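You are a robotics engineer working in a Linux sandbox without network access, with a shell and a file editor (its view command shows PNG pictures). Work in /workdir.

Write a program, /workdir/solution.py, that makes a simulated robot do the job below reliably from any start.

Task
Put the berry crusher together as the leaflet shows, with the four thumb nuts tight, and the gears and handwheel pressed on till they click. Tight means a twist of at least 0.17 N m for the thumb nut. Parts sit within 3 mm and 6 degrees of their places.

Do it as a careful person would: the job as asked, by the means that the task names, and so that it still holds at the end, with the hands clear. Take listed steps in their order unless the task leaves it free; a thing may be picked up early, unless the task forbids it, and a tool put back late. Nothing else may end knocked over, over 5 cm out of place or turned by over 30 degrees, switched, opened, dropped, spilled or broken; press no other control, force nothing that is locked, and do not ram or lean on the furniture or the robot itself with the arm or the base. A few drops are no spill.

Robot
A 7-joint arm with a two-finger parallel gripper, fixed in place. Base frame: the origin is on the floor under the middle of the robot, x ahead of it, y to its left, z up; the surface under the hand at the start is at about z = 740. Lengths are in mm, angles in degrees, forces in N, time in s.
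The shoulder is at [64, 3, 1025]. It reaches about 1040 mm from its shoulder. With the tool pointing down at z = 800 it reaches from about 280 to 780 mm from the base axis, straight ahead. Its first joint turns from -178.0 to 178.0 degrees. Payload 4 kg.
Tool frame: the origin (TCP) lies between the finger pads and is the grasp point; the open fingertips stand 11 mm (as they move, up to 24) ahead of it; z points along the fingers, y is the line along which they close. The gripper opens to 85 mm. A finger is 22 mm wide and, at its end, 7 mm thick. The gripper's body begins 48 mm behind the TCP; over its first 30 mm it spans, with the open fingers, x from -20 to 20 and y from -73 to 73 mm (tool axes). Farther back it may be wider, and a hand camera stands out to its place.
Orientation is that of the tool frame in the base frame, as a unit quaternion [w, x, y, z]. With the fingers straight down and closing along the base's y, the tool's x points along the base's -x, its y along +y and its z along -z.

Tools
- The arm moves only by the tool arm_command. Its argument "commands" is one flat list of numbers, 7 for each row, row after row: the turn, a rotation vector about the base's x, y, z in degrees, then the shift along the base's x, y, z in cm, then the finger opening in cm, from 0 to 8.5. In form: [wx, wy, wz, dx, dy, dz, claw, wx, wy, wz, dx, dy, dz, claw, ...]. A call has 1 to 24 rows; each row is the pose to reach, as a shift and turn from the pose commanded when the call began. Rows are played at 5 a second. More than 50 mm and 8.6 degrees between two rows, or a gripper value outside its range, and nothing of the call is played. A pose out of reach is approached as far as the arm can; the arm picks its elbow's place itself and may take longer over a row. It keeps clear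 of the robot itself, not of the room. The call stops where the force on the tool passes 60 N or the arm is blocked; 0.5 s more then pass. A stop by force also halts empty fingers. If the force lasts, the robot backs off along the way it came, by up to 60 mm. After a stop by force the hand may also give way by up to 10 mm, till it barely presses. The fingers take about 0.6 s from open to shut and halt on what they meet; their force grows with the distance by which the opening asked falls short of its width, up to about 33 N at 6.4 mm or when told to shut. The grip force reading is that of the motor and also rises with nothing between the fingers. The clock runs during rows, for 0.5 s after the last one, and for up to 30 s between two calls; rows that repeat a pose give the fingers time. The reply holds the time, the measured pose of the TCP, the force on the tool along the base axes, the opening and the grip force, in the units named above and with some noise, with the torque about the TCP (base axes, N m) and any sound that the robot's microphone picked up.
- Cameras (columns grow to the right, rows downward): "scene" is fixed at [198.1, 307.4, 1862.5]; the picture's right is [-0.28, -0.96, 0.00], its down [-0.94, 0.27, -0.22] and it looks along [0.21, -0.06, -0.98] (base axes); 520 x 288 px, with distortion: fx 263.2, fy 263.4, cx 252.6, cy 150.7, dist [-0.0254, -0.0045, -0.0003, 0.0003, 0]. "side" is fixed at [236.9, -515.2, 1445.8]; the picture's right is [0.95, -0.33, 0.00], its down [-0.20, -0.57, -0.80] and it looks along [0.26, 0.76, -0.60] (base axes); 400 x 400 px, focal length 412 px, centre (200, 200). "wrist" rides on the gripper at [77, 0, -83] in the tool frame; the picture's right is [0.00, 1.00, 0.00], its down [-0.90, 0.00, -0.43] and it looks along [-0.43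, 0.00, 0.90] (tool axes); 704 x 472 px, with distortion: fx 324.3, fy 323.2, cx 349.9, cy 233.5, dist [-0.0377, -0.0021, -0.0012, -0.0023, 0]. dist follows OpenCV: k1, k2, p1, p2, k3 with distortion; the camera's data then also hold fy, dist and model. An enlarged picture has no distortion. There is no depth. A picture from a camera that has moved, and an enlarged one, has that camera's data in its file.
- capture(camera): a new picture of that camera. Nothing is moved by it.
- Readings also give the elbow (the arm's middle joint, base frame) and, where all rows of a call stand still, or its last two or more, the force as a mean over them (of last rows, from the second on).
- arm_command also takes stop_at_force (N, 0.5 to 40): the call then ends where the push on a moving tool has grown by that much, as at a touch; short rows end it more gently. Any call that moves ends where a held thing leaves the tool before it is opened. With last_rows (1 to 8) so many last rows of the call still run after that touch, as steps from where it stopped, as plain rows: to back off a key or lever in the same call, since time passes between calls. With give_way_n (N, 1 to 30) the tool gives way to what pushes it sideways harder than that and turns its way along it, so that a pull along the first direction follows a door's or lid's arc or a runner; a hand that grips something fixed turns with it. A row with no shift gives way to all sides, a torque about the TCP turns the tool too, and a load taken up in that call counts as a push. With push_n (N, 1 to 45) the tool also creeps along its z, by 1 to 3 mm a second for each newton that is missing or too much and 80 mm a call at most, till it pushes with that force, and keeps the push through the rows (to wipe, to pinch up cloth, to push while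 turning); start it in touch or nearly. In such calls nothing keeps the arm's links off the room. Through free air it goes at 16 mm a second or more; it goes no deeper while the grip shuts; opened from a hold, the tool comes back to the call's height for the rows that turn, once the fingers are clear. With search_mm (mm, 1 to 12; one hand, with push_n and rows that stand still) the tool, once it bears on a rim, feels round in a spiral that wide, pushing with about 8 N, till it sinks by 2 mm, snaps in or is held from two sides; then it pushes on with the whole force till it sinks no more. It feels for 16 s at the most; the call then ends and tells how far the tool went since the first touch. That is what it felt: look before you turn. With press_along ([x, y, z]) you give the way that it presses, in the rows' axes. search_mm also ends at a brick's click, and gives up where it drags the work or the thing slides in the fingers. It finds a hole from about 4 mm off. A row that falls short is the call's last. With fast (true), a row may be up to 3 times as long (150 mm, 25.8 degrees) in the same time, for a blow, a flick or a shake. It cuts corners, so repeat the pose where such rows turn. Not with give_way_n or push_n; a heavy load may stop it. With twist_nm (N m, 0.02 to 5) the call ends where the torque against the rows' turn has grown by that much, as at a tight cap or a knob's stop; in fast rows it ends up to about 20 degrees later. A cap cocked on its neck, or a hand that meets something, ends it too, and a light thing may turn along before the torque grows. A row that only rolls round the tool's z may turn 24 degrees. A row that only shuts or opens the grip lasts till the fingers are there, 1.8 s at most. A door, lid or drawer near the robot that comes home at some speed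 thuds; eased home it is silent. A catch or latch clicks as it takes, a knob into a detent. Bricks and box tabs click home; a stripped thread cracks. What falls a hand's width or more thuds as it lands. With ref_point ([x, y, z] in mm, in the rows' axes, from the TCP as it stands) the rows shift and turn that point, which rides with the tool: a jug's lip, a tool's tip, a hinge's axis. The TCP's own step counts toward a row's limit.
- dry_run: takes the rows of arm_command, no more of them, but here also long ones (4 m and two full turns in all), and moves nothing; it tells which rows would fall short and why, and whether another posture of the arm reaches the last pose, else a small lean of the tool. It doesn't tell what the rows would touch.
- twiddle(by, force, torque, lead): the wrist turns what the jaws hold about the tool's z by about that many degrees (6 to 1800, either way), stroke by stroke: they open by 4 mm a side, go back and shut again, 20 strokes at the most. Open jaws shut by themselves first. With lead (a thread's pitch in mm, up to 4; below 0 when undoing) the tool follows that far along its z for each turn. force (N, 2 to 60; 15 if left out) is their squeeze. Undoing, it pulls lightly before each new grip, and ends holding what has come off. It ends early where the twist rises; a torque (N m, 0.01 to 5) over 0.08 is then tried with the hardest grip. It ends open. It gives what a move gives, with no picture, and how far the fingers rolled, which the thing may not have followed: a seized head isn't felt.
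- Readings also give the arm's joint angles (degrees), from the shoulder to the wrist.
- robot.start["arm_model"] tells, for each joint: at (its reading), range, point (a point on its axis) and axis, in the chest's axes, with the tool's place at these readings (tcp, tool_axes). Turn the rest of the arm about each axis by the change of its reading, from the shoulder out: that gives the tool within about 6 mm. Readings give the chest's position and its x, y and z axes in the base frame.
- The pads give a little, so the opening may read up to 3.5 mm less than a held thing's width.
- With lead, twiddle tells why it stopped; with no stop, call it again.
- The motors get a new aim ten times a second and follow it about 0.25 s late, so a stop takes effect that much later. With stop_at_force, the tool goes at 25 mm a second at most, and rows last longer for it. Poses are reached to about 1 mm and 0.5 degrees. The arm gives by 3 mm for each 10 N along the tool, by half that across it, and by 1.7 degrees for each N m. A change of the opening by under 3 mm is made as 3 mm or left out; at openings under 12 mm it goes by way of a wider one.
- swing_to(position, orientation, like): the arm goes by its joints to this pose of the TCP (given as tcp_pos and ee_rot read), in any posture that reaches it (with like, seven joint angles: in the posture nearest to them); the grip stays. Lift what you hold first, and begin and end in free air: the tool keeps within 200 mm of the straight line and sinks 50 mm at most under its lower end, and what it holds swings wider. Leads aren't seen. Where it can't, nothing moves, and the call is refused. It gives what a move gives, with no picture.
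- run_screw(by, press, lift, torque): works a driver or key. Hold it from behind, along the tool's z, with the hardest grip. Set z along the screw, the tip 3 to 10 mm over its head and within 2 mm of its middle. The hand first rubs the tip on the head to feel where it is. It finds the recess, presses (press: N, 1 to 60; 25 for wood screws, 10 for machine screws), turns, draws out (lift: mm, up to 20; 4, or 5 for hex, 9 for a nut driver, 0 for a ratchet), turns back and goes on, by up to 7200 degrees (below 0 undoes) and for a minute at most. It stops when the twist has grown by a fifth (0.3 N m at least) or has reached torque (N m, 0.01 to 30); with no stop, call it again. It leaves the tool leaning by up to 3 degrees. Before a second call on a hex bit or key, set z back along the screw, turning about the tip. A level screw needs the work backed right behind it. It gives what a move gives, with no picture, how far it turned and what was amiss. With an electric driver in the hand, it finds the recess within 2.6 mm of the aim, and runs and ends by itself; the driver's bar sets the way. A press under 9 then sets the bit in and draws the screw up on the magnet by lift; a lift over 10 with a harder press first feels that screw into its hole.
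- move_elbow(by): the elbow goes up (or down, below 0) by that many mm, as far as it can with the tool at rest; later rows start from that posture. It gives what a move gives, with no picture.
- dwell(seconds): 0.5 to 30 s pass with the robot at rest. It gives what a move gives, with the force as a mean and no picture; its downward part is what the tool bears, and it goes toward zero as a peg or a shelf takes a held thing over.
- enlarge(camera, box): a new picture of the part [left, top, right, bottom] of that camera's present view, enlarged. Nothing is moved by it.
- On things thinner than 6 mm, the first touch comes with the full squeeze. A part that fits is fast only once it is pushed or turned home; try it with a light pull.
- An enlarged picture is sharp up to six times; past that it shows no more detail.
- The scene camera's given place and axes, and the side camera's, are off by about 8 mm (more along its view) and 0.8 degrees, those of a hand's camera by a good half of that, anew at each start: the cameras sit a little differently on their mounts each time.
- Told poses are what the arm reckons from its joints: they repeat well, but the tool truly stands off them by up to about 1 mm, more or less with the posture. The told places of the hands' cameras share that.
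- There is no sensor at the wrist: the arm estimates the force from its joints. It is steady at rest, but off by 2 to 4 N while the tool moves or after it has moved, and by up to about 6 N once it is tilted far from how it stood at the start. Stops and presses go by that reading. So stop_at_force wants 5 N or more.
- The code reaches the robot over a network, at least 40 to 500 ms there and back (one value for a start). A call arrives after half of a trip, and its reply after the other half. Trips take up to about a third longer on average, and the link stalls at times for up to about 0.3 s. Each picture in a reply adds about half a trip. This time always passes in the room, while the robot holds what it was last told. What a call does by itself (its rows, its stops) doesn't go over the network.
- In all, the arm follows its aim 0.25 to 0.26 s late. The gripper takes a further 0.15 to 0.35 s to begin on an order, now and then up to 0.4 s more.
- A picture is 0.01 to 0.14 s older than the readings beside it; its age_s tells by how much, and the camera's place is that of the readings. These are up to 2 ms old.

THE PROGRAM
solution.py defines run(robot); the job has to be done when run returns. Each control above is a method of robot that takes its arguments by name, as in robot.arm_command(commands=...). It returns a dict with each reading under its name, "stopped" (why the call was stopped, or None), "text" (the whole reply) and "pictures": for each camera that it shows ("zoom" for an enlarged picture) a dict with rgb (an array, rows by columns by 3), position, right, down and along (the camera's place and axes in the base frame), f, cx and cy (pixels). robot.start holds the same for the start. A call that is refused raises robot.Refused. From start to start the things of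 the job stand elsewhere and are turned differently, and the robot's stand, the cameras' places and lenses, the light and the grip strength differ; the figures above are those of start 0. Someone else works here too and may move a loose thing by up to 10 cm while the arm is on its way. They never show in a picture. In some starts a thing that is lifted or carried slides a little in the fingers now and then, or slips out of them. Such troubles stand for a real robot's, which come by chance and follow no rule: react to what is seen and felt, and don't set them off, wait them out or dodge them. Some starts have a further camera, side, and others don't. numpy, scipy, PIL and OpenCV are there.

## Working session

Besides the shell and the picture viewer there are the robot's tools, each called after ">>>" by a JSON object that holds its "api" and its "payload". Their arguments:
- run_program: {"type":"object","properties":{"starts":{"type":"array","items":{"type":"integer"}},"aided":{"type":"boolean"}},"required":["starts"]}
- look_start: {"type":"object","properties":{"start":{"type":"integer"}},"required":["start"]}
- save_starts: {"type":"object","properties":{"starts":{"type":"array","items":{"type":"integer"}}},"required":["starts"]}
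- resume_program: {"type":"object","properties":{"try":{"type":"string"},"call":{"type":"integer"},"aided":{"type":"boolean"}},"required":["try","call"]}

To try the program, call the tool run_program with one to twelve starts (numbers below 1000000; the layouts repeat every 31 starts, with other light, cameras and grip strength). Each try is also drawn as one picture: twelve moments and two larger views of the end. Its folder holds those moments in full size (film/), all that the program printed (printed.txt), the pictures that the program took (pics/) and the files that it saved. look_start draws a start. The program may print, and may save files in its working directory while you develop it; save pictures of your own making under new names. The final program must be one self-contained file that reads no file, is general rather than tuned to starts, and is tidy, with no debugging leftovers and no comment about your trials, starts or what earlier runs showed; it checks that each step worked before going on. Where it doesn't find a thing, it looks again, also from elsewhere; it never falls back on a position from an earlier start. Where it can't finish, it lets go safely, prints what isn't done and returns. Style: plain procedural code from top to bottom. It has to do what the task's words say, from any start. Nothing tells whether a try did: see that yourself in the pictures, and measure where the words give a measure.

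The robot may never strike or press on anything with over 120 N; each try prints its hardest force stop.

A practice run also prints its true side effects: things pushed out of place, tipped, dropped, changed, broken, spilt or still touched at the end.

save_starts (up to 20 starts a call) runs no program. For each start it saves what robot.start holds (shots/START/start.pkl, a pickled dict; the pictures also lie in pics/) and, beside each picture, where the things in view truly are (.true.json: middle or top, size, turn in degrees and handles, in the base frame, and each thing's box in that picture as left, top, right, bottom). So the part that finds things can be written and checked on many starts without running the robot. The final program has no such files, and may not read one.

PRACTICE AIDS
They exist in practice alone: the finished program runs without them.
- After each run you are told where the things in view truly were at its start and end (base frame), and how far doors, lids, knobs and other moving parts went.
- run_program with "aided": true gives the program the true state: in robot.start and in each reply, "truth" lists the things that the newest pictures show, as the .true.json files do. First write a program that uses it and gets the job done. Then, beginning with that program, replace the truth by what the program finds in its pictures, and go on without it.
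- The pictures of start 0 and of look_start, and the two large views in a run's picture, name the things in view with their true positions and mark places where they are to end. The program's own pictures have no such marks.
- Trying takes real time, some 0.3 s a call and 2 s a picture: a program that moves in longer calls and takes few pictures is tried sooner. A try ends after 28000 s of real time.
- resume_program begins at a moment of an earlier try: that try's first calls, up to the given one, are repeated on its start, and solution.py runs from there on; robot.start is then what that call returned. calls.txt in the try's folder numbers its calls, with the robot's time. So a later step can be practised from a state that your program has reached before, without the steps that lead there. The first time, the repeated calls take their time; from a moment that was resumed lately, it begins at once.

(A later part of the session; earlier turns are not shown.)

>>> {"api": "run_program", "payload": {"starts": [26,27,28,29,30,200,333,410,640,777]}}

```text
start 26: the program ran to its end; ended at 2207 s after 786 calls; force stops 0; side effects: none; picture: runs/030_start26/film.png
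truly, at the start (base frame, mm): juice pan middle [619.0, -545.0, 760.0], turned 18.0 degrees; bronze bearing middle [462.0, -308.0, 753.0], turned 123.0 degrees; bronze bearing middle [428.0, -142.0, 753.0], turned 5.0 degrees; bronze bearing middle [280.0, -313.0, 753.0], turned -146.0 degrees; bronze bearing middle [486.0, -69.0, 753.0], turned -128.0 degrees; splash guard middle [569.0, -134.0, 764.0], turned -169.0 degrees; clamp bar middle [355.0, -355.0, 751.0], turned -32.0 degrees; splash guard middle [578.0, -179.0, 764.0], turned -169.0 degrees; clamp bar middle [158.0, -377.0, 751.0], turned -52.0 degrees; red roller middle [97.0, -553.0, 759.0], turned -28.0 degrees; blue roller middle [137.0, -658.0, 759.0], turned -46.0 degrees; hopper middle [790.0, -249.0, 784.0], turned 71.0 degrees; thumb nut middle [-13.0, -553.0, 750.0], turned 37.0 degrees; thumb nut middle [274.0, -593.0, 750.0], turned 161.0 degrees; thumb nut middle [276.0, -423.0, 750.0], turned 65.0 degrees; thumb nut middle [25.0, -502.0, 750.0], turned 27.0 degrees
truly, at the end (base frame, mm): 
The berry crusher is put together.

start 27: the program ran to its end; ended at 1268 s after 535 calls; force stops 0; side effects: crusher nut3 on the floor; picture: runs/030_start27/film.png
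truly, at the start (base frame, mm): juice pan middle [348.0, 581.0, 760.0], turned -45.0 degrees; bronze bearing middle [306.0, 445.0, 753.0], turned -11.0 degrees; bronze bearing middle [271.0, 277.0, 753.0], turned -43.0 degrees; bronze bearing middle [96.0, 683.0, 753.0], turned 119.0 degrees; bronze bearing middle [529.0, 649.0, 753.0], turned -166.0 degrees; splash guard middle [112.0, 465.0, 764.0], turned -43.0 degrees; clamp bar middle [384.0, 222.0, 751.0], turned 41.0 degrees; splash guard middle [144.0, 498.0, 764.0], turned -43.0 degrees; clamp bar middle [433.0, 276.0, 751.0], turned 40.0 degrees; red roller middle [581.0, 117.0, 759.0], turned 40.0 degrees; blue roller middle [650.0, 149.0, 759.0], turned 49.0 degrees; hopper middle [239.0, 736.0, 784.0], turned -141.0 degrees; thumb nut middle [641.0, 255.0, 750.0], turned 12.0 degrees; thumb nut middle [269.0, 373.0, 750.0], turned -39.0 degrees; thumb nut middle [524.0, 34.0, 750.0], turned 123.0 degrees; thumb nut middle [572.0, 5.0, 750.0], turned 39.0 degrees
truly, at the end (base frame, mm): juice pan middle [488.0, 389.0, 765.0], turned 135.0 degrees; bronze bearing middle [455.0, 452.0, 823.0], turned -45.0 degrees; bronze bearing middle [424.0, 422.0, 823.0], turned -45.0 degrees; bronze bearing middle [551.0, 357.0, 823.0], turned -45.0 degrees; bronze bearing middle [520.0, 326.0, 823.0], turned 135.0 degrees; splash guard middle [454.0, 356.0, 816.0], turned 135.0 degrees; clamp bar middle [440.0, 437.0, 848.0], turned -45.0 degrees; splash guard middle [521.0, 422.0, 816.0], turned 135.0 degrees; clamp bar middle [536.0, 340.0, 848.0], turned -45.0 degrees; red roller middle [487.0, 359.0, 829.0], turned 45.0 degrees; blue roller middle [511.0, 396.0, 829.0], turned -135.0 degrees; hopper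 middle [239.0, 736.0, 784.0], turned -141.0 degrees; thumb nut middle [641.0, 255.0, 750.0], turned 12.0 degrees; thumb nut middle [269.0, 373.0, 750.0], turned -39.0 degrees; thumb nut middle [524.0, 34.0, 750.0], turned 123.0 degrees; thumb nut middle [179.0, 413.0, 13.0], turned 39.0 degrees
Stopped: a nut was not found. Not fitted: nut, nut, nut, nut, blue gear, red gear, wheel, hopper

start 28: the program ran to its end; ended at 1843 s after 653 calls; force stops 0; side effects: none; picture: runs/030_start28/film.png
truly, at the start (base frame, mm): juice pan middle [379.0, 519.0, 760.0], turned -54.0 degrees; bronze bearing middle [303.0, 277.0, 753.0], turned -47.0 degrees; bronze bearing middle [227.0, 668.0, 753.0], turned -53.0 degrees; bronze bearing middle [157.0, 612.0, 753.0], turned 156.0 degrees; bronze bearing middle [508.0, 200.0, 753.0], turned -174.0 degrees; splash guard middle [216.0, 381.0, 764.0], turned -60.0 degrees; clamp bar middle [396.0, 309.0, 751.0], turned 48.0 degrees; splash guard middle [256.0, 404.0, 764.0], turned -60.0 degrees; clamp bar middle [597.0, 468.0, 751.0], turned -149.0 degrees; red roller middle [656.0, 67.0, 759.0], turned 47.0 degrees; blue roller middle [714.0, 225.0, 759.0], turned 47.0 degrees; hopper middle [367.0, 764.0, 784.0], turned 151.0 degrees; thumb nut middle [525.0, 106.0, 750.0], turned 129.0 degrees; thumb nut middle [769.0, 25.0, 750.0], turned -127.0 degrees; thumb nut middle [378.0, 201.0, 750.0], turned 156.0 degrees; thumb nut middle [878.0, 28.0, 750.0], turned 7.0 degrees
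truly, at the end (base frame, mm): juice pan middle [524.0, 354.0, 765.0], turned 135.0 degrees; bronze bearing middle [459.0, 387.0, 823.0], turned -45.0 degrees; bronze bearing middle [586.0, 321.0, 823.0], turned 135.0 degrees; bronze bearing middle [490.0, 418.0, 823.0], turned 135.0 degrees; bronze bearing middle [556.0, 290.0, 823.0], turned -45.0 degrees; splash guard middle [557.0, 387.0, 816.0], turned 135.0 degrees; clamp bar middle [572.0, 306.0, 848.0], turned 135.0 degrees; splash guard middle [491.0, 320.0, 816.0], turned 135.0 degrees; clamp bar middle [475.0, 402.0, 848.0], turned -45.0 degrees; red roller middle [522.0, 324.0, 829.0], turned 45.0 degrees; blue roller middle [545.0, 362.0, 829.0], turned -136.0 degrees; hopper middle [523.0, 354.0, 897.0], turned 135.0 degrees; thumb nut middle [434.0, 361.0, 868.0], turned 144.0 degrees; thumb nut middle [612.0, 347.0, 868.0], turned -107.0 degrees; thumb nut middle [516.0, 443.0, 868.0], turned 169.0 degrees; thumb nut middle [530.0, 265.0, 868.0], turned 21.0 degrees
The berry crusher is put together.

start 29: the program ran to its end; ended at 1752 s after 637 calls; force stops 0; side effects: none; picture: runs/030_start29/film.png
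truly, at the start (base frame, mm): juice pan middle [511.0, 582.0, 760.0], turned 148.0 degrees; bronze bearing middle [298.0, 339.0, 753.0], turned -92.0 degrees; bronze bearing middle [312.0, 270.0, 753.0], turned 148.0 degrees; bronze bearing middle [132.0, 684.0, 753.0], turned 122.0 degrees; bronze bearing middle [105.0, 577.0, 753.0], turned -102.0 degrees; splash guard middle [206.0, 436.0, 764.0], turned -15.0 degrees; clamp bar middle [394.0, 191.0, 751.0], turned 14.0 degrees; splash guard middle [217.0, 480.0, 764.0], turned -15.0 degrees; clamp bar middle [424.0, 299.0, 751.0], turned 40.0 degrees; red roller middle [619.0, 75.0, 759.0], turned 45.0 degrees; blue roller middle [665.0, 141.0, 759.0], turned 46.0 degrees; hopper middle [300.0, 745.0, 784.0], turned 75.0 degrees; thumb nut middle [681.0, 223.0, 750.0], turned -20.0 degrees; thumb nut middle [537.0, 82.0, 750.0], turned 138.0 degrees; thumb nut middle [568.0, 47.0, 750.0], turned 3.0 degrees; thumb nut middle [689.0, 346.0, 750.0], turned -6.0 degrees
truly, at the end (base frame, mm): juice pan middle [523.0, 354.0, 765.0], turned -45.0 degrees; bronze bearing middle [491.0, 417.0, 823.0], turned 135.0 degrees; bronze bearing middle [460.0, 387.0, 823.0], turned 135.0 degrees; bronze bearing middle [556.0, 291.0, 823.0], turned -45.0 degrees; bronze bearing middle [587.0, 321.0, 823.0], turned 135.0 degrees; splash guard middle [490.0, 321.0, 816.0], turned 135.0 degrees; clamp bar middle [476.0, 402.0, 848.0], turned -45.0 degrees; splash guard middle [557.0, 387.0, 816.0], turned 135.0 degrees; clamp bar middle [571.0, 305.0, 848.0], turned 135.0 degrees; red roller middle [523.0, 325.0, 829.0], turned 45.0 degrees; blue roller middle [546.0, 362.0, 829.0], turned -135.0 degrees; hopper middle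 [523.0, 354.0, 897.0], turned -45.0 degrees; thumb nut middle [434.0, 361.0, 868.0], turned -4.0 degrees; thumb nut middle [612.0, 347.0, 868.0], turned 152.0 degrees; thumb nut middle [516.0, 443.0, 868.0], turned 16.0 degrees; thumb nut middle [530.0, 265.0, 868.0], turned -25.0 degrees
The berry crusher is put together.

start 30: the program ran to its end; ended at 1798 s after 669 calls; force stops 0; side effects: none; picture: runs/030_start30/film.png
truly, at the start (base frame, mm): juice pan middle [333.0, 582.0, 760.0], turned -62.0 degrees; bronze bearing middle [154.0, 693.0, 753.0], turned -128.0 degrees; bronze bearing middle [326.0, 362.0, 753.0], turned 5.0 degrees; bronze bearing middle [199.0, 413.0, 753.0], turned -33.0 degrees; bronze bearing middle [567.0, 524.0, 753.0], turned -151.0 degrees; splash guard middle [89.0, 506.0, 764.0], turned -15.0 degrees; clamp bar middle [448.0, 269.0, 751.0], turned 127.0 degrees; splash guard middle [101.0, 550.0, 764.0], turned -15.0 degrees; clamp bar middle [498.0, 624.0, 751.0], turned 50.0 degrees; red roller middle [492.0, 112.0, 759.0], turned 56.0 degrees; blue roller middle [583.0, 223.0, 759.0], turned 54.0 degrees; hopper middle [258.0, 781.0, 784.0], turned 137.0 degrees; thumb nut middle [288.0, 326.0, 750.0], turned 176.0 degrees; thumb nut middle [783.0, 107.0, 750.0], turned -148.0 degrees; thumb nut middle [736.0, 143.0, 750.0], turned 69.0 degrees; thumb nut middle [697.0, 88.0, 750.0], turned -102.0 degrees
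truly, at the end (base frame, mm): juice pan middle [452.0, 424.0, 765.0], turned 134.0 degrees; bronze bearing middle [516.0, 392.0, 823.0], turned 135.0 degrees; bronze bearing middle [388.0, 457.0, 823.0], turned -45.0 degrees; bronze bearing middle [419.0, 488.0, 823.0], turned -45.0 degrees; bronze bearing middle [485.0, 361.0, 823.0], turned 135.0 degrees; splash guard middle [419.0, 391.0, 816.0], turned 135.0 degrees; clamp bar middle [404.0, 473.0, 848.0], turned 135.0 degrees; splash guard middle [485.0, 458.0, 816.0], turned 135.0 degrees; clamp bar middle [501.0, 376.0, 848.0], turned -45.0 degrees; red roller middle [451.0, 395.0, 829.0], turned 45.0 degrees; blue roller middle [475.0, 433.0, 829.0], turned -135.0 degrees; hopper middle [453.0, 424.0, 897.0], turned 135.0 degrees; thumb nut middle [363.0, 431.0, 868.0], turned -176.0 degrees; thumb nut middle [459.0, 335.0, 868.0], turned -134.0 degrees; thumb nut middle [541.0, 417.0, 868.0], turned 86.0 degrees; thumb nut middle [445.0, 514.0, 868.0], turned -87.0 degrees
The berry crusher is put together.

start 200: the program ran to its end; ended at 2106 s after 697 calls; force stops 0; side effects: none; picture: runs/030_start200/film.png
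truly, at the start (base frame, mm): juice pan middle [556.0, 515.0, 760.0], turned 140.0 degrees; bronze bearing middle [280.0, 192.0, 753.0], turned 78.0 degrees; bronze bearing middle [290.0, 442.0, 753.0], turned -129.0 degrees; bronze bearing middle [77.0, 542.0, 753.0], turned 88.0 degrees; bronze bearing middle [307.0, 375.0, 753.0], turned 100.0 degrees; splash guard middle [180.0, 388.0, 764.0], turned -47.0 degrees; clamp bar middle [411.0, 170.0, 751.0], turned -119.0 degrees; splash guard middle [214.0, 419.0, 764.0], turned -47.0 degrees; clamp bar middle [150.0, 323.0, 751.0], turned -123.0 degrees; red roller middle [577.0, 52.0, 759.0], turned 40.0 degrees; blue roller middle [642.0, 103.0, 759.0], turned 48.0 degrees; hopper middle [278.0, 682.0, 784.0], turned -6.0 degrees; thumb nut middle [412.0, 87.0, 750.0], turned 133.0 degrees; thumb nut middle [556.0, -24.0, 750.0], turned 61.0 degrees; thumb nut middle [686.0, 235.0, 750.0], turned -1.0 degrees; thumb nut middle [480.0, 43.0, 750.0], turned 52.0 degrees
truly, at the end (base frame, mm): juice pan middle [488.0, 318.0, 765.0], turned -45.0 degrees; bronze bearing middle [521.0, 255.0, 823.0], turned 135.0 degrees; bronze bearing middle [424.0, 351.0, 823.0], turned 135.0 degrees; bronze bearing middle [551.0, 285.0, 823.0], turned -45.0 degrees; bronze bearing middle [455.0, 382.0, 823.0], turned -45.0 degrees; splash guard middle [455.0, 284.0, 816.0], turned 135.0 degrees; clamp bar middle [439.0, 367.0, 848.0], turned 135.0 degrees; splash guard middle [521.0, 352.0, 816.0], turned 135.0 degrees; clamp bar middle [535.0, 271.0, 848.0], turned -45.0 degrees; red roller middle [486.0, 289.0, 829.0], turned 45.0 degrees; blue roller middle [510.0, 327.0, 829.0], turned -135.0 degrees; hopper middle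 [487.0, 317.0, 897.0], turned 135.0 degrees; thumb nut middle [481.0, 407.0, 868.0], turned 150.0 degrees; thumb nut middle [495.0, 229.0, 868.0], turned 71.0 degrees; thumb nut middle [399.0, 325.0, 868.0], turned 87.0 degrees; thumb nut middle [577.0, 311.0, 868.0], turned 47.0 degrees
The berry crusher is put together.

start 333: the program ran to its end; ended at 1928 s after 630 calls; force stops 0; side effects: none; picture: runs/030_start333/film.png
truly, at the start (base frame, mm): juice pan middle [376.0, 465.0, 760.0], turned 37.0 degrees; bronze bearing middle [254.0, 372.0, 753.0], turned -81.0 degrees; bronze bearing middle [302.0, 337.0, 753.0], turned 52.0 degrees; bronze bearing middle [230.0, 287.0, 753.0], turned -31.0 degrees; bronze bearing middle [379.0, 612.0, 753.0], turned 19.0 degrees; splash guard middle [120.0, 392.0, 764.0], turned -58.0 degrees; clamp bar middle [347.0, 167.0, 751.0], turned 13.0 degrees; splash guard middle [159.0, 416.0, 764.0], turned -58.0 degrees; clamp bar middle [419.0, 225.0, 751.0], turned 54.0 degrees; red roller middle [552.0, 75.0, 759.0], turned 48.0 degrees; blue roller middle [621.0, 91.0, 759.0], turned 46.0 degrees; hopper middle [244.0, 682.0, 784.0], turned -42.0 degrees; thumb nut middle [611.0, -54.0, 750.0], turned -19.0 degrees; thumb nut middle [802.0, 40.0, 750.0], turned -68.0 degrees; thumb nut middle [486.0, 49.0, 750.0], turned -108.0 degrees; thumb nut middle [446.0, 97.0, 750.0], turned -152.0 degrees
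truly, at the end (base frame, mm): juice pan middle [488.0, 318.0, 765.0], turned -45.0 degrees; bronze bearing middle [455.0, 382.0, 823.0], turned 135.0 degrees; bronze bearing middle [424.0, 351.0, 823.0], turned -45.0 degrees; bronze bearing middle [521.0, 255.0, 823.0], turned -45.0 degrees; bronze bearing middle [551.0, 285.0, 823.0], turned -45.0 degrees; splash guard middle [521.0, 352.0, 816.0], turned 135.0 degrees; clamp bar middle [440.0, 367.0, 848.0], turned 134.0 degrees; splash guard middle [454.0, 285.0, 816.0], turned 135.0 degrees; clamp bar middle [536.0, 270.0, 848.0], turned -45.0 degrees; red roller middle [487.0, 289.0, 829.0], turned 45.0 degrees; blue roller middle [510.0, 326.0, 830.0], turned -135.0 degrees; hopper middle [488.0, 318.0, 897.0], turned 135.0 degrees; thumb nut middle [481.0, 407.0, 868.0], turned -4.0 degrees; thumb nut middle [495.0, 229.0, 868.0], turned -55.0 degrees; thumb nut middle [577.0, 311.0, 868.0], turned -92.0 degrees; thumb nut middle [399.0, 325.0, 868.0], turned -141.0 degrees
The berry crusher is put together.

start 410: the program ran to its end; ended at 1828 s after 580 calls; force stops 0; side effects: none; picture: runs/030_start410/film.png
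truly, at the start (base frame, mm): juice pan middle [764.0, 333.0, 760.0], turned 76.0 degrees; bronze bearing middle [503.0, 307.0, 753.0], turned -43.0 degrees; bronze bearing middle [399.0, 512.0, 753.0], turned -25.0 degrees; bronze bearing middle [477.0, 48.0, 753.0], turned 62.0 degrees; bronze bearing middle [397.0, 422.0, 753.0], turned -174.0 degrees; splash guard middle [471.0, 455.0, 764.0], turned -117.0 degrees; clamp bar middle [434.0, 173.0, 751.0], turned 0.0 degrees; splash guard middle [512.0, 435.0, 764.0], turned -117.0 degrees; clamp bar middle [504.0, 195.0, 751.0], turned -15.0 degrees; red roller middle [500.0, -88.0, 759.0], turned -2.0 degrees; blue roller middle [570.0, -78.0, 759.0], turned 5.0 degrees; hopper middle [684.0, 507.0, 784.0], turned -173.0 degrees; thumb nut middle [369.0, 246.0, 750.0], turned 146.0 degrees; thumb nut middle [422.0, -82.0, 750.0], turned 65.0 degrees; thumb nut middle [399.0, 312.0, 750.0], turned 10.0 degrees; thumb nut middle [419.0, 10.0, 750.0], turned -127.0 degrees
truly, at the end (base frame, mm): juice pan middle [620.0, 180.0, 765.0], turned -90.0 degrees; bronze bearing middle [598.0, 112.0, 823.0], turned -90.0 degrees; bronze bearing middle [599.0, 248.0, 823.0], turned -91.0 degrees; bronze bearing middle [641.0, 248.0, 823.0], turned 90.0 degrees; bronze bearing middle [642.0, 112.0, 823.0], turned 90.0 degrees; splash guard middle [573.0, 180.0, 816.0], turned 90.0 degrees; clamp bar middle [620.0, 247.0, 848.0], turned -90.0 degrees; splash guard middle [667.0, 180.0, 816.0], turned 90.0 degrees; clamp bar middle [621.0, 112.0, 848.0], turned -90.0 degrees; red roller middle [599.0, 159.0, 829.0], turned 0.0 degrees; blue roller middle [642.0, 169.0, 829.0], turned -179.0 degrees; hopper middle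 [620.0, 180.0, 897.0], turned 90.0 degrees; thumb nut middle [678.0, 112.0, 868.0], turned 110.0 degrees; thumb nut middle [678.0, 248.0, 868.0], turned 34.0 degrees; thumb nut middle [562.0, 112.0, 868.0], turned -23.0 degrees; thumb nut middle [562.0, 248.0, 868.0], turned -163.0 degrees
The berry crusher is put together.

start 640: the program ran to its end; ended at 1779 s after 622 calls; force stops 0; side effects: none; picture: runs/030_start640/film.png
truly, at the start (base frame, mm): juice pan middle [474.0, 476.0, 760.0], turned 87.0 degrees; bronze bearing middle [59.0, 447.0, 753.0], turned -47.0 degrees; bronze bearing middle [373.0, 394.0, 753.0], turned 20.0 degrees; bronze bearing middle [102.0, 384.0, 753.0], turned -20.0 degrees; bronze bearing middle [482.0, 12.0, 753.0], turned 3.0 degrees; splash guard middle [218.0, 406.0, 764.0], turned -48.0 degrees; clamp bar middle [375.0, 209.0, 751.0], turned 45.0 degrees; splash guard middle [253.0, 436.0, 764.0], turned -48.0 degrees; clamp bar middle [479.0, 163.0, 751.0], turned -133.0 degrees; red roller middle [612.0, 29.0, 759.0], turned 51.0 degrees; blue roller middle [702.0, 86.0, 759.0], turned 55.0 degrees; hopper middle [281.0, 639.0, 784.0], turned -96.0 degrees; thumb nut middle [437.0, 119.0, 750.0], turned 21.0 degrees; thumb nut middle [280.0, 233.0, 750.0], turned -170.0 degrees; thumb nut middle [315.0, 195.0, 750.0], turned -114.0 degrees; thumb nut middle [622.0, -139.0, 750.0], turned 117.0 degrees
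truly, at the end (base frame, mm): juice pan middle [524.0, 283.0, 765.0], turned -45.0 degrees; bronze bearing middle [490.0, 347.0, 823.0], turned 135.0 degrees; bronze bearing middle [587.0, 250.0, 823.0], turned -45.0 degrees; bronze bearing middle [460.0, 316.0, 823.0], turned -45.0 degrees; bronze bearing middle [556.0, 220.0, 823.0], turned 135.0 degrees; splash guard middle [490.0, 250.0, 816.0], turned 135.0 degrees; clamp bar middle [475.0, 332.0, 848.0], turned -45.0 degrees; splash guard middle [556.0, 317.0, 816.0], turned 135.0 degrees; clamp bar middle [572.0, 235.0, 848.0], turned 135.0 degrees; red roller middle [522.0, 254.0, 829.0], turned 45.0 degrees; blue roller middle [545.0, 292.0, 829.0], turned -135.0 degrees; hopper middle [523.0, 283.0, 897.0], turned 135.0 degrees; thumb nut middle [434.0, 290.0, 868.0], turned 32.0 degrees; thumb nut middle [612.0, 276.0, 868.0], turned 64.0 degrees; thumb nut middle [530.0, 194.0, 868.0], turned -43.0 degrees; thumb nut middle [516.0, 372.0, 868.0], turned 128.0 degrees
The berry crusher is put together.

start 777: the program ran to its end; ended at 2164 s after 738 calls; force stops 0; side effects: none; picture: runs/030_start777/film.png
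truly, at the start (base frame, mm): juice pan middle [401.0, 425.0, 760.0], turned -34.0 degrees; bronze bearing middle [304.0, 296.0, 753.0], turned -154.0 degrees; bronze bearing middle [134.0, 345.0, 753.0], turned -101.0 degrees; bronze bearing middle [382.0, 99.0, 753.0], turned 117.0 degrees; bronze bearing middle [619.0, 532.0, 753.0], turned -164.0 degrees; splash guard middle [206.0, 400.0, 764.0], turned -7.0 degrees; clamp bar middle [392.0, 152.0, 751.0], turned 45.0 degrees; splash guard middle [212.0, 446.0, 764.0], turned -7.0 degrees; clamp bar middle [622.0, 396.0, 751.0], turned 17.0 degrees; red roller middle [584.0, 37.0, 759.0], turned 34.0 degrees; blue roller middle [665.0, 82.0, 759.0], turned 45.0 degrees; hopper middle [242.0, 660.0, 784.0], turned -133.0 degrees; thumb nut middle [396.0, 246.0, 750.0], turned -31.0 degrees; thumb nut middle [633.0, 204.0, 750.0], turned -107.0 degrees; thumb nut middle [543.0, -70.0, 750.0], turned -115.0 degrees; thumb nut middle [708.0, -45.0, 750.0], turned 166.0 degrees
truly, at the end (base frame, mm): juice pan middle [523.0, 283.0, 765.0], turned 135.0 degrees; bronze bearing middle [460.0, 316.0, 823.0], turned 135.0 degrees; bronze bearing middle [490.0, 347.0, 823.0], turned 135.0 degrees; bronze bearing middle [587.0, 251.0, 823.0], turned 135.0 degrees; bronze bearing middle [556.0, 219.0, 823.0], turned -45.0 degrees; splash guard middle [490.0, 250.0, 816.0], turned 135.0 degrees; clamp bar middle [572.0, 235.0, 848.0], turned -45.0 degrees; splash guard middle [556.0, 316.0, 816.0], turned 135.0 degrees; clamp bar middle [475.0, 331.0, 848.0], turned -45.0 degrees; red roller middle [522.0, 254.0, 829.0], turned 45.0 degrees; blue roller middle [545.0, 291.0, 829.0], turned 45.0 degrees; hopper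 middle [523.0, 284.0, 897.0], turned 135.0 degrees; thumb nut middle [612.0, 276.0, 868.0], turned -167.0 degrees; thumb nut middle [530.0, 194.0, 868.0], turned -91.0 degrees; thumb nut middle [434.0, 290.0, 868.0], turned -56.0 degrees; thumb nut middle [516.0, 372.0, 868.0], turned 177.0 degrees
The berry crusher is put together.
```

View /workdir/runs/030_start26/film.png

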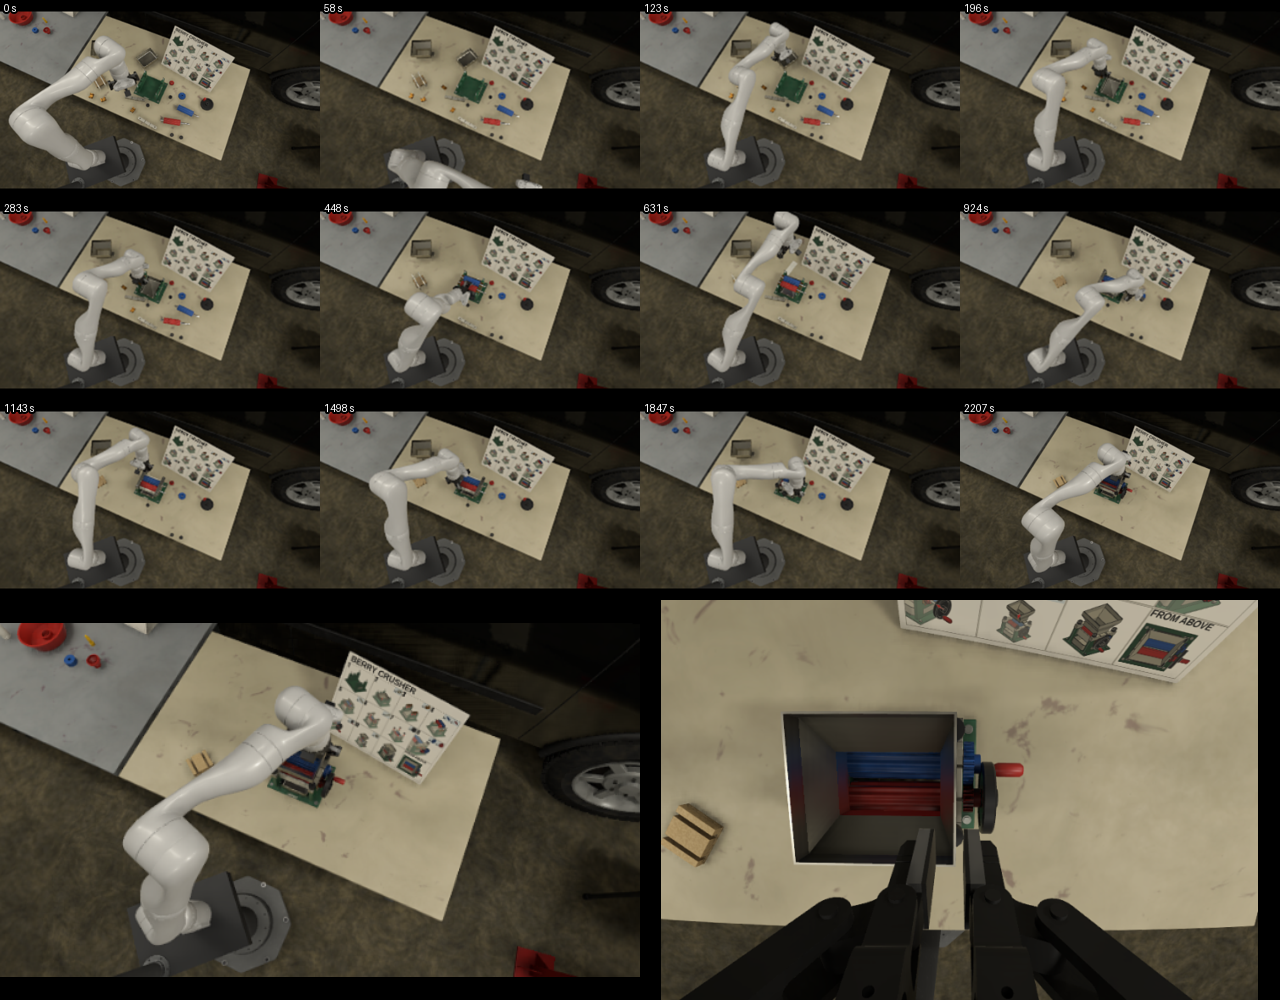

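View /workdir/runs/030_start27/film.png

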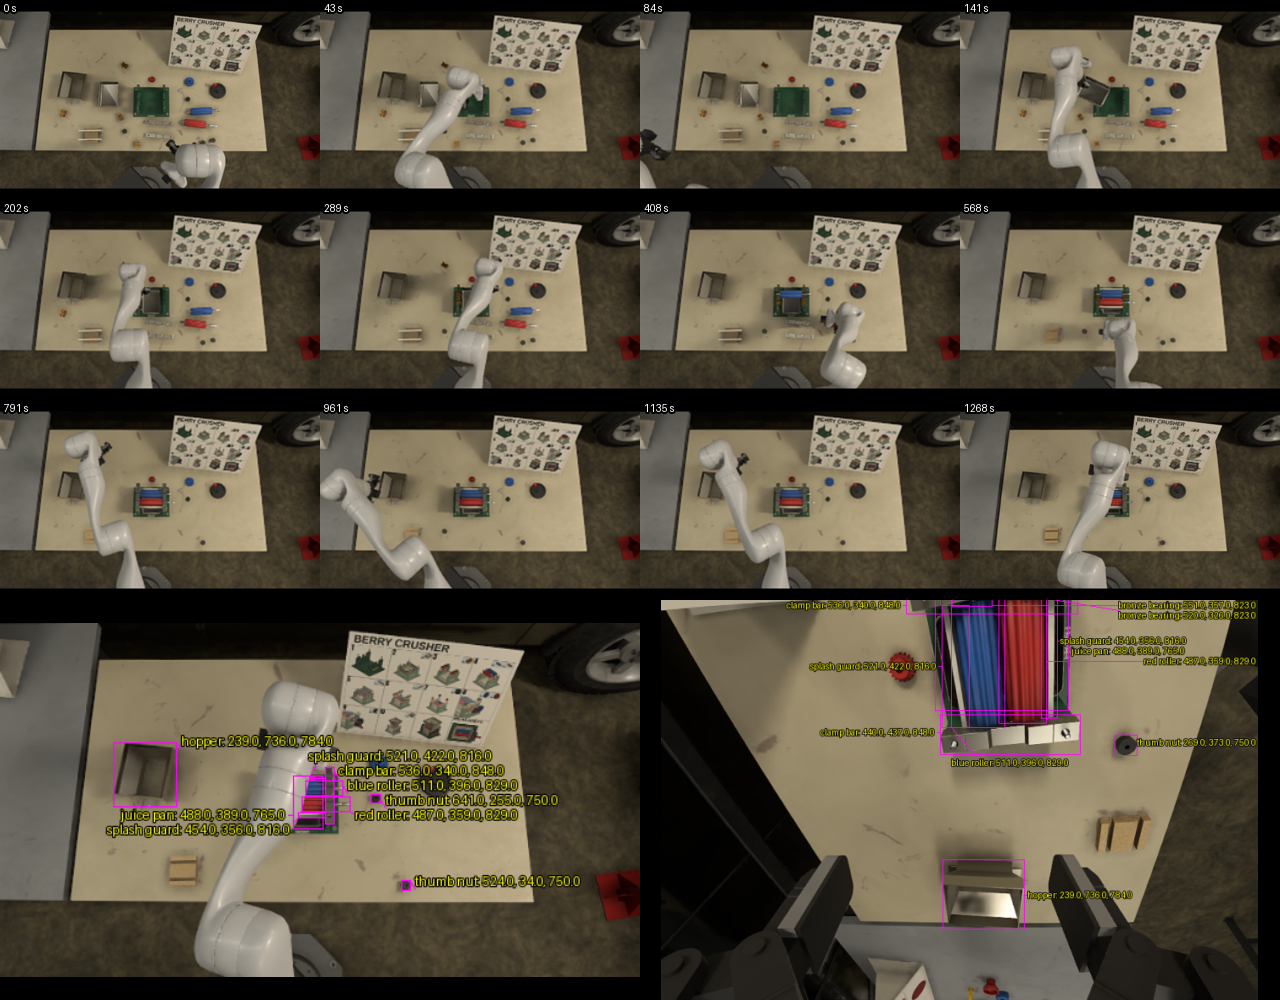

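View /workdir/runs/030_start777/film.png

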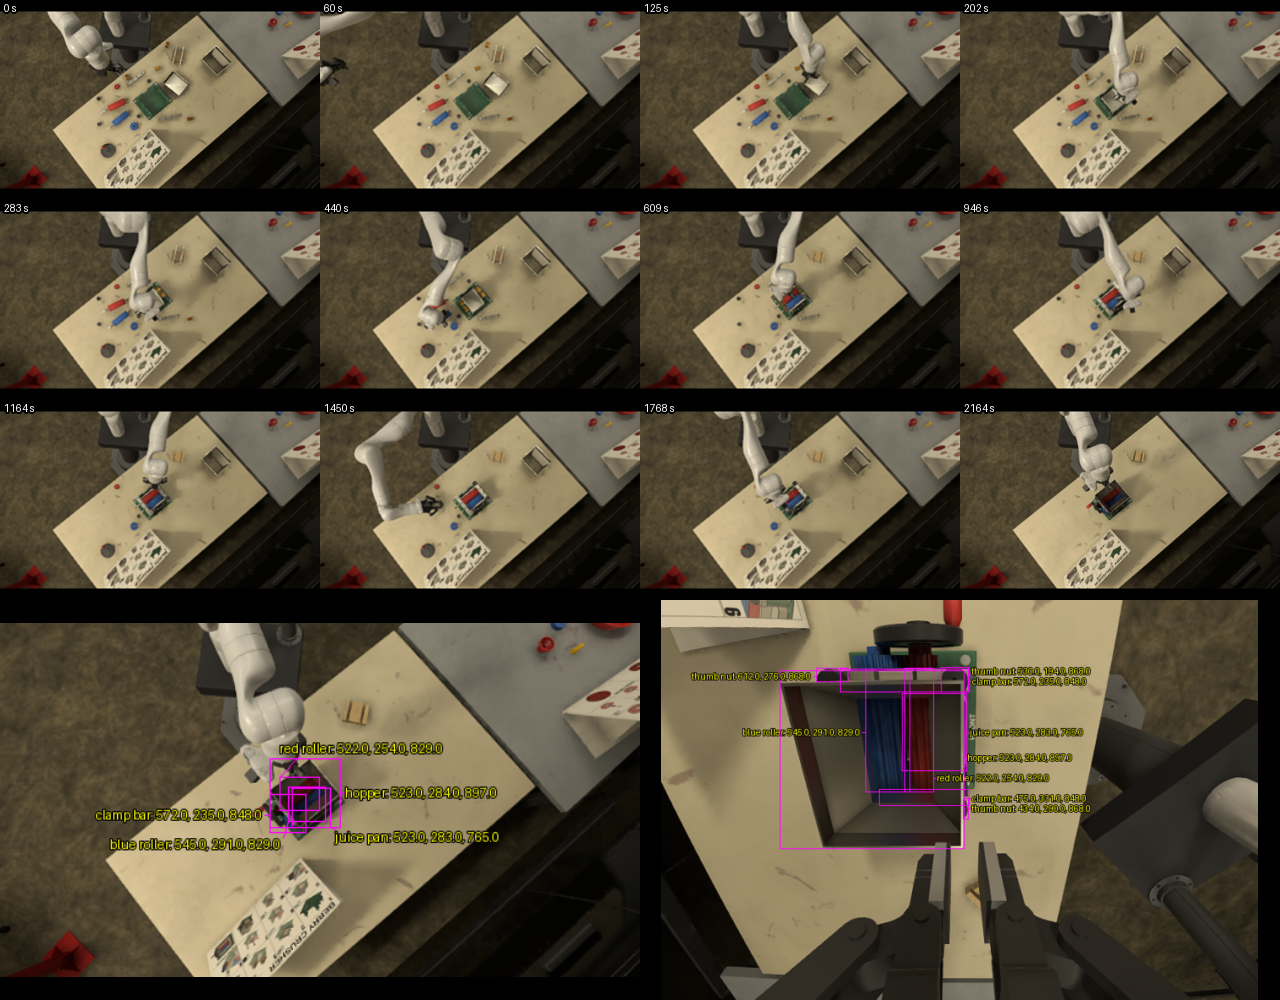

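```bash
cd /workdir && ls runs/030_start27 runs/030_start27/film && head -c 1500 runs/030_start27/calls.txt && echo ... && tail -n 90 runs/030_start27/calls.txt | cut -c1-200
```

```text
runs/030_start27:
calls.txt
film
film.png
pics
printed.txt
solution.py

runs/030_start27/film:
00_0s.png
01_43s.png
02_84s.png
03_141s.png
04_202s.png
05_289s.png
06_408s.png
07_568s.png
08_791s.png
09_961s.png
10_1135s.png
11_1268s.png
1 5.5 s swing_to
2 7.1 s arm_command
3 7.4 s capture
4 9.4 s arm_command
5 9.8 s capture
6 15.4 s arm_command
7 15.7 s capture
8 20.0 s arm_command
9 20.3 s capture
10 23.9 s arm_command
11 24.2 s capture
12 29.2 s arm_command
13 31.4 s arm_command
14 31.8 s capture
15 36.8 s arm_command
16 39.0 s arm_command
17 39.3 s capture
18 42.9 s arm_command
19 43.2 s capture
20 46.6 s arm_command
21 47.0 s capture
22 53.8 s arm_command
23 58.6 s arm_command
24 60.4 s arm_command
25 60.7 s capture
26 63.3 s arm_command
27 63.7 s capture
28 66.3 s arm_command
29 66.6 s capture
30 69.2 s arm_command
31 69.5 s capture
32 72.1 s arm_command
33 72.4 s capture
34 75.0 s arm_command
35 75.3 s capture
36 77.9 s arm_command
37 78.2 s capture
38 80.8 s arm_command
39 81.1 s capture
40 83.8 s arm_command
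41 84.1 s capture
42 87.2 s arm_command
43 87.5 s capture
44 118.8 s arm_command
45 124.7 s arm_command
46 125.7 s arm_command
47 126.0 s capture
48 127.5 s arm_command
49 127.8 s capture
50 130.5 s arm_command
51 130.8 s capture
52 133.1 s arm_command
53 133.5 s capture
54 134.9 s arm_command
55 141.2 s arm_command
56 144.5 s arm_command
57 144.8 s capture
58 147.5 s arm_command
59 147.8 s capture
60 149.6 s arm_command
61 150.8 s arm_command
62 152.0 s arm_command
63 153.3 s arm_command
64 153.6 s capture
65 158.9 s arm_command
66 162.6 s arm_command
67 162.8 s capture
68 165.4 s arm_command
69 167.1 s arm_command
70 167.4 s capture
71 169.5 s arm_command
72 174.8 s arm_command
73 176.3 s arm_c...
446 921.4 s arm_command
447 921.7 s capture
448 924.3 s arm_command
449 924.6 s capture
450 930.3 s arm_command
451 930.7 s enlarge
452 935.1 s arm_command
453 935.4 s enlarge
454 939.9 s arm_command
455 940.2 s enlarge
456 961.1 s arm_command
457 964.2 s arm_command
458 964.5 s enlarge
459 969.4 s arm_command
460 969.7 s enlarge
461 974.4 s arm_command
462 974.7 s enlarge
463 986.2 s arm_command
464 989.6 s arm_command
465 989.9 s enlarge
466 994.5 s arm_command
467 994.8 s enlarge
468 999.4 s arm_command
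469 999.7 s enlarge
470 1021.4 s arm_command
471 1024.8 s arm_command
472 1025.1 s enlarge
473 1030.1 s arm_command
474 1030.5 s enlarge
475 1035.5 s arm_command
476 1035.8 s enlarge
477 1069.7 s arm_command
478 1074.5 s arm_command
479 1074.8 s capture
480 1077.5 s arm_command
481 1077.8 s capture
482 1080.4 s arm_command
483 1080.7 s capture
484 1083.3 s arm_command
485 1083.6 s capture
486 1086.2 s arm_command
487 1086.5 s capture
488 1089.2 s arm_command
489 1089.5 s capture
490 1092.2 s arm_command
491 1092.5 s capture
492 1095.1 s arm_command
493 1095.4 s capture
494 1098.0 s arm_command
495 1098.3 s capture
496 1100.9 s arm_command
497 1101.2 s capture
498 1107.2 s arm_command
499 1109.2 s arm_command
500 1109.5 s enlarge
501 1114.3 s arm_command
502 1114.7 s enlarge
503 1119.3 s arm_command
504 1119.6 s enlarge
505 1134.8 s arm_command
506 1138.7 s arm_command
507 1139.0 s enlarge
508 1143.8 s arm_command
509 1144.2 s enlarge
510 1148.8 s arm_command
511 1149.1 s enlarge
512 1160.5 s arm_command
513 1164.9 s arm_command
514 1165.2 s enlarge
515 1166.6 s arm_command
516 1172.5 s swing_to
517 1175.9 s arm_command
518 1176.2 s enlarge
519 1180.8 s arm_command
520 1181.2 s enlarge
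521 1197.3 s arm_command
522 1200.5 s arm_command
523 1200.8 s enlarge
524 1205.9 s arm_command
525 1206.2 s enlarge
526 1211.2 s arm_command
527 1211.5 s enlarge
528 1246.5 s arm_command
529 1249.5 s arm_command
530 1249.8 s enlarge
531 1254.2 s arm_command
532 1254.5 s enlarge
533 1258.9 s arm_command
534 1259.2 s enlarge
535 1267.5 s arm_command
```

```bash
cd /workdir && awk '$2>540 && $2<800' runs/030_start27/calls.txt | tr '\n' ';' | cut -c1-4000; echo; ls runs/030_start27/pics | grep png | wc -l; ls runs/030_start27/pics | tail -5; ls runs/030_start26/pics | tail -8; cat dev/q1.py; cat dev/q7.py
```

```text
282 540.6 s arm_command;283 541.9 s arm_command;284 543.1 s arm_command;285 544.5 s arm_command;286 545.7 s arm_command;287 546.9 s arm_command;288 548.1 s arm_command;289 548.5 s capture;290 551.5 s arm_command;291 551.8 s capture;292 554.2 s arm_command;293 556.0 s arm_command;294 556.4 s capture;295 560.0 s arm_command;296 565.4 s arm_command;297 568.4 s arm_command;298 568.7 s capture;299 570.1 s arm_command;300 570.4 s capture;301 573.0 s arm_command;302 573.4 s capture;303 575.8 s arm_command;304 576.1 s capture;305 577.6 s arm_command;306 584.2 s arm_command;307 587.6 s arm_command;308 587.9 s capture;309 589.6 s arm_command;310 589.9 s capture;311 591.6 s arm_command;312 592.9 s arm_command;313 594.1 s arm_command;314 595.3 s arm_command;315 596.5 s arm_command;316 597.7 s arm_command;317 598.9 s arm_command;318 600.1 s arm_command;319 600.5 s capture;320 604.2 s arm_command;321 604.6 s capture;322 607.1 s arm_command;323 609.0 s arm_command;324 609.3 s capture;325 614.3 s arm_command;326 619.1 s arm_command;327 619.4 s capture;328 620.9 s arm_command;329 621.2 s capture;330 623.8 s arm_command;331 624.1 s capture;332 626.3 s arm_command;333 626.6 s capture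;334 628.0 s arm_command;335 633.8 s arm_command;336 635.4 s arm_command;337 635.7 s capture;338 637.4 s arm_command;339 637.8 s capture;340 639.5 s arm_command;341 640.7 s arm_command;342 641.9 s arm_command;343 643.1 s arm_command;344 644.4 s arm_command;345 645.6 s arm_command;346 646.8 s arm_command;347 648.0 s arm_command;348 649.2 s arm_command;349 650.5 s arm_command;350 651.8 s arm_command;351 653.0 s arm_command;352 653.3 s capture;353 657.5 s arm_command;354 657.8 s capture;355 660.6 s arm_command;356 662.4 s arm_command;357 662.8 s capture;358 665.1 s arm_command;359 670.0 s arm_command;360 670.3 s capture;361 671.8 s arm_command;362 672.1 s capture;363 674.6 s arm_command;364 674.9 s capture;365 676.9 s arm_command;366 677.2 s capture;367 678.6 s arm_command;368 686.7 s arm_command;369 691.5 s arm_command;370 692.9 s arm_command;371 693.2 s capture;372 696.2 s dwell;373 697.4 s arm_command;374 703.0 s arm_command;375 703.3 s enlarge;376 707.8 s arm_command;377 708.1 s enlarge;378 712.5 s arm_command;379 712.8 s enlarge;380 725.2 s arm_command;381 729.4 s arm_command;382 729.7 s capture;383 732.3 s arm_command;384 732.7 s capture;385 735.3 s arm_command;386 735.6 s capture;387 738.2 s arm_command;388 738.5 s capture;389 741.1 s arm_command;390 741.4 s capture;391 744.0 s arm_command;392 744.3 s capture;393 746.9 s arm_command;394 747.3 s capture;395 749.9 s arm_command;396 750.2 s capture;397 752.8 s arm_command;398 753.2 s capture;399 755.8 s arm_command;400 756.1 s capture;401 762.2 s arm_command;402 764.4 s arm_command;403 764.7 s enlarge;404 769.3 s arm_command;405 769.6 s enlarge;406 774.3 s arm_command;407 774.6 s enlarge;408 791.4 s arm_command;409 795.2 s arm_command;410 795.5 s enlarge;

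197
583_zoom.png
585_zoom.json
585_zoom.png
587_zoom.json
587_zoom.png
837_wrist.json
837_wrist.png
842_wrist.json
842_wrist.png
844_wrist.json
844_wrist.png
847_wrist.json
847_wrist.png
# replay calibrate + survey of a final-build run from its pics; saves ck_s0.pkl
exec(open('dev/eng.py').read())
def log(*a): pass
def pic(path):
    d=json.load(open(path)); d['rgb']=cv2.imread(path[:-4]+'png')[:,:,::-1]; return d
def pic_view(path,width=85.0):
    p=pic(path); v=make_view(p); S.tool=S.aim=v.told@inverse(S.mount@inverse(S.mount_error)); S.width=width
    return wrist_view(p)
if __name__=='__main__':
  for run in sys.argv[1:]:
    offline(int(run.split('start')[1]))
    files=iter(sorted(f for f in glob.glob(f'runs/{run}/pics/*_wrist.json') if '000_' not in f))
    def travel(*a,**k): pass
    def swing(*a,**k): pass
    def look(): return pic_view(next(files))
    calibrate(); survey()
    d = {k: v for k, v in vars(S).items() if k not in ('robot', 'kinds', 'hands', 'things', 'held', 'channels')}
    d['things'] = [{**vars(t), 'kind': t.kind.name, 'is_held': False} for t in S.things]; d['N'] = [0,0,0]
    pickle.dump(d, open(f'runs/{run}/ck_s0.pkl', 'wb'))
    print(run, S.frame[:3,3], len(S.things), [(t.kind.name, t.T[:2,3].round().tolist(), round(norm(t.T[:2,3]-S.shoulder[:2])), round(wrap(heading(t.T[:3,0])-heading(t.T[:3,3]-S.shoulder)))) for t in S.things if t.kind.name in ('hopper','pan')],flush=True)
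# replay the hopper's in-hand tracking and seat check of a final-build run
exec(open('dev/q1.py').read().split("if __name__")[0])
def log(*a):
    if a[0].strip() in ('moved','SEAT'): print('   ',*a)
for run in sys.argv[1:]:
    offline(int(run.split('start')[1])); load_ck(run,'s0')
    hop=loose('hopper')[0]; steps=make_steps(); S.things=[S.things[0],hop]
    for st in steps[:-1]: add_thing(S.kinds[st.name],S.frame@st.seat,seated=True)
    files=sorted(glob.glob(f'runs/{run}/pics/*.json'))[-70:]; tools=[pic_view(f).tool for f in files]
    near=[i for i,T in enumerate(tools) if norm(T[:2,3]-hop.T[:2,3])<130 and norm(T[:2,3]-S.frame[:2,3])>150][-4:]
    print([files[i][-14:-11] for i in near],[round(tools[i][2,3]) for i in near])
    if len(near)<4: print(run,'?'); continue
    views=[]
    for i,span in zip(near,(8,2,2)): views.append(pic_view(files[i],23)); refit(hop,views,span)
    v=pic_view(files[near[3]],2); T=fine_fit([v],hop.kind.model,hop.T,twists(pad_pose(S.tool),(X,Y,Z),(X,Y,Z)),slack=3)[0]
    hop.grip=inverse(S.tool)@T; hop.anchors,hop.shown,hop.width,S.held,S.opening=[hop.grip],[],3,hop,0; print(run)
    for f in files[near[3]:-1][:11]:
        v=pic_view(f,2); t=apply(inverse(S.frame),S.tool[:3,3])
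        try: watch_grip(v,touched=t[2]<215 and norm(t[:2])<100)
        except Trouble as e: print(f,e); continue
        D=inverse(frame_seen(v)@steps[-1].seat)@hop.T; D=D@turn(Z,180*(D[0,0]<0))
        if norm(t[:2])<100: print('  ',f[-14:-11],D[:3,3].round(1),rotation_vector(D).round(1),hop.grip[:3,3].round(1))
    place=steps[-1].seat@turn(Z,180*((inverse(S.frame)@hop.T)[0,0]<0)); S.held=None
    def look(): return pic_view(files[-1],13)
    try: check_seat(steps[-1],hop,place)
    except Trouble as e: print('   TROUBLE',e)
```

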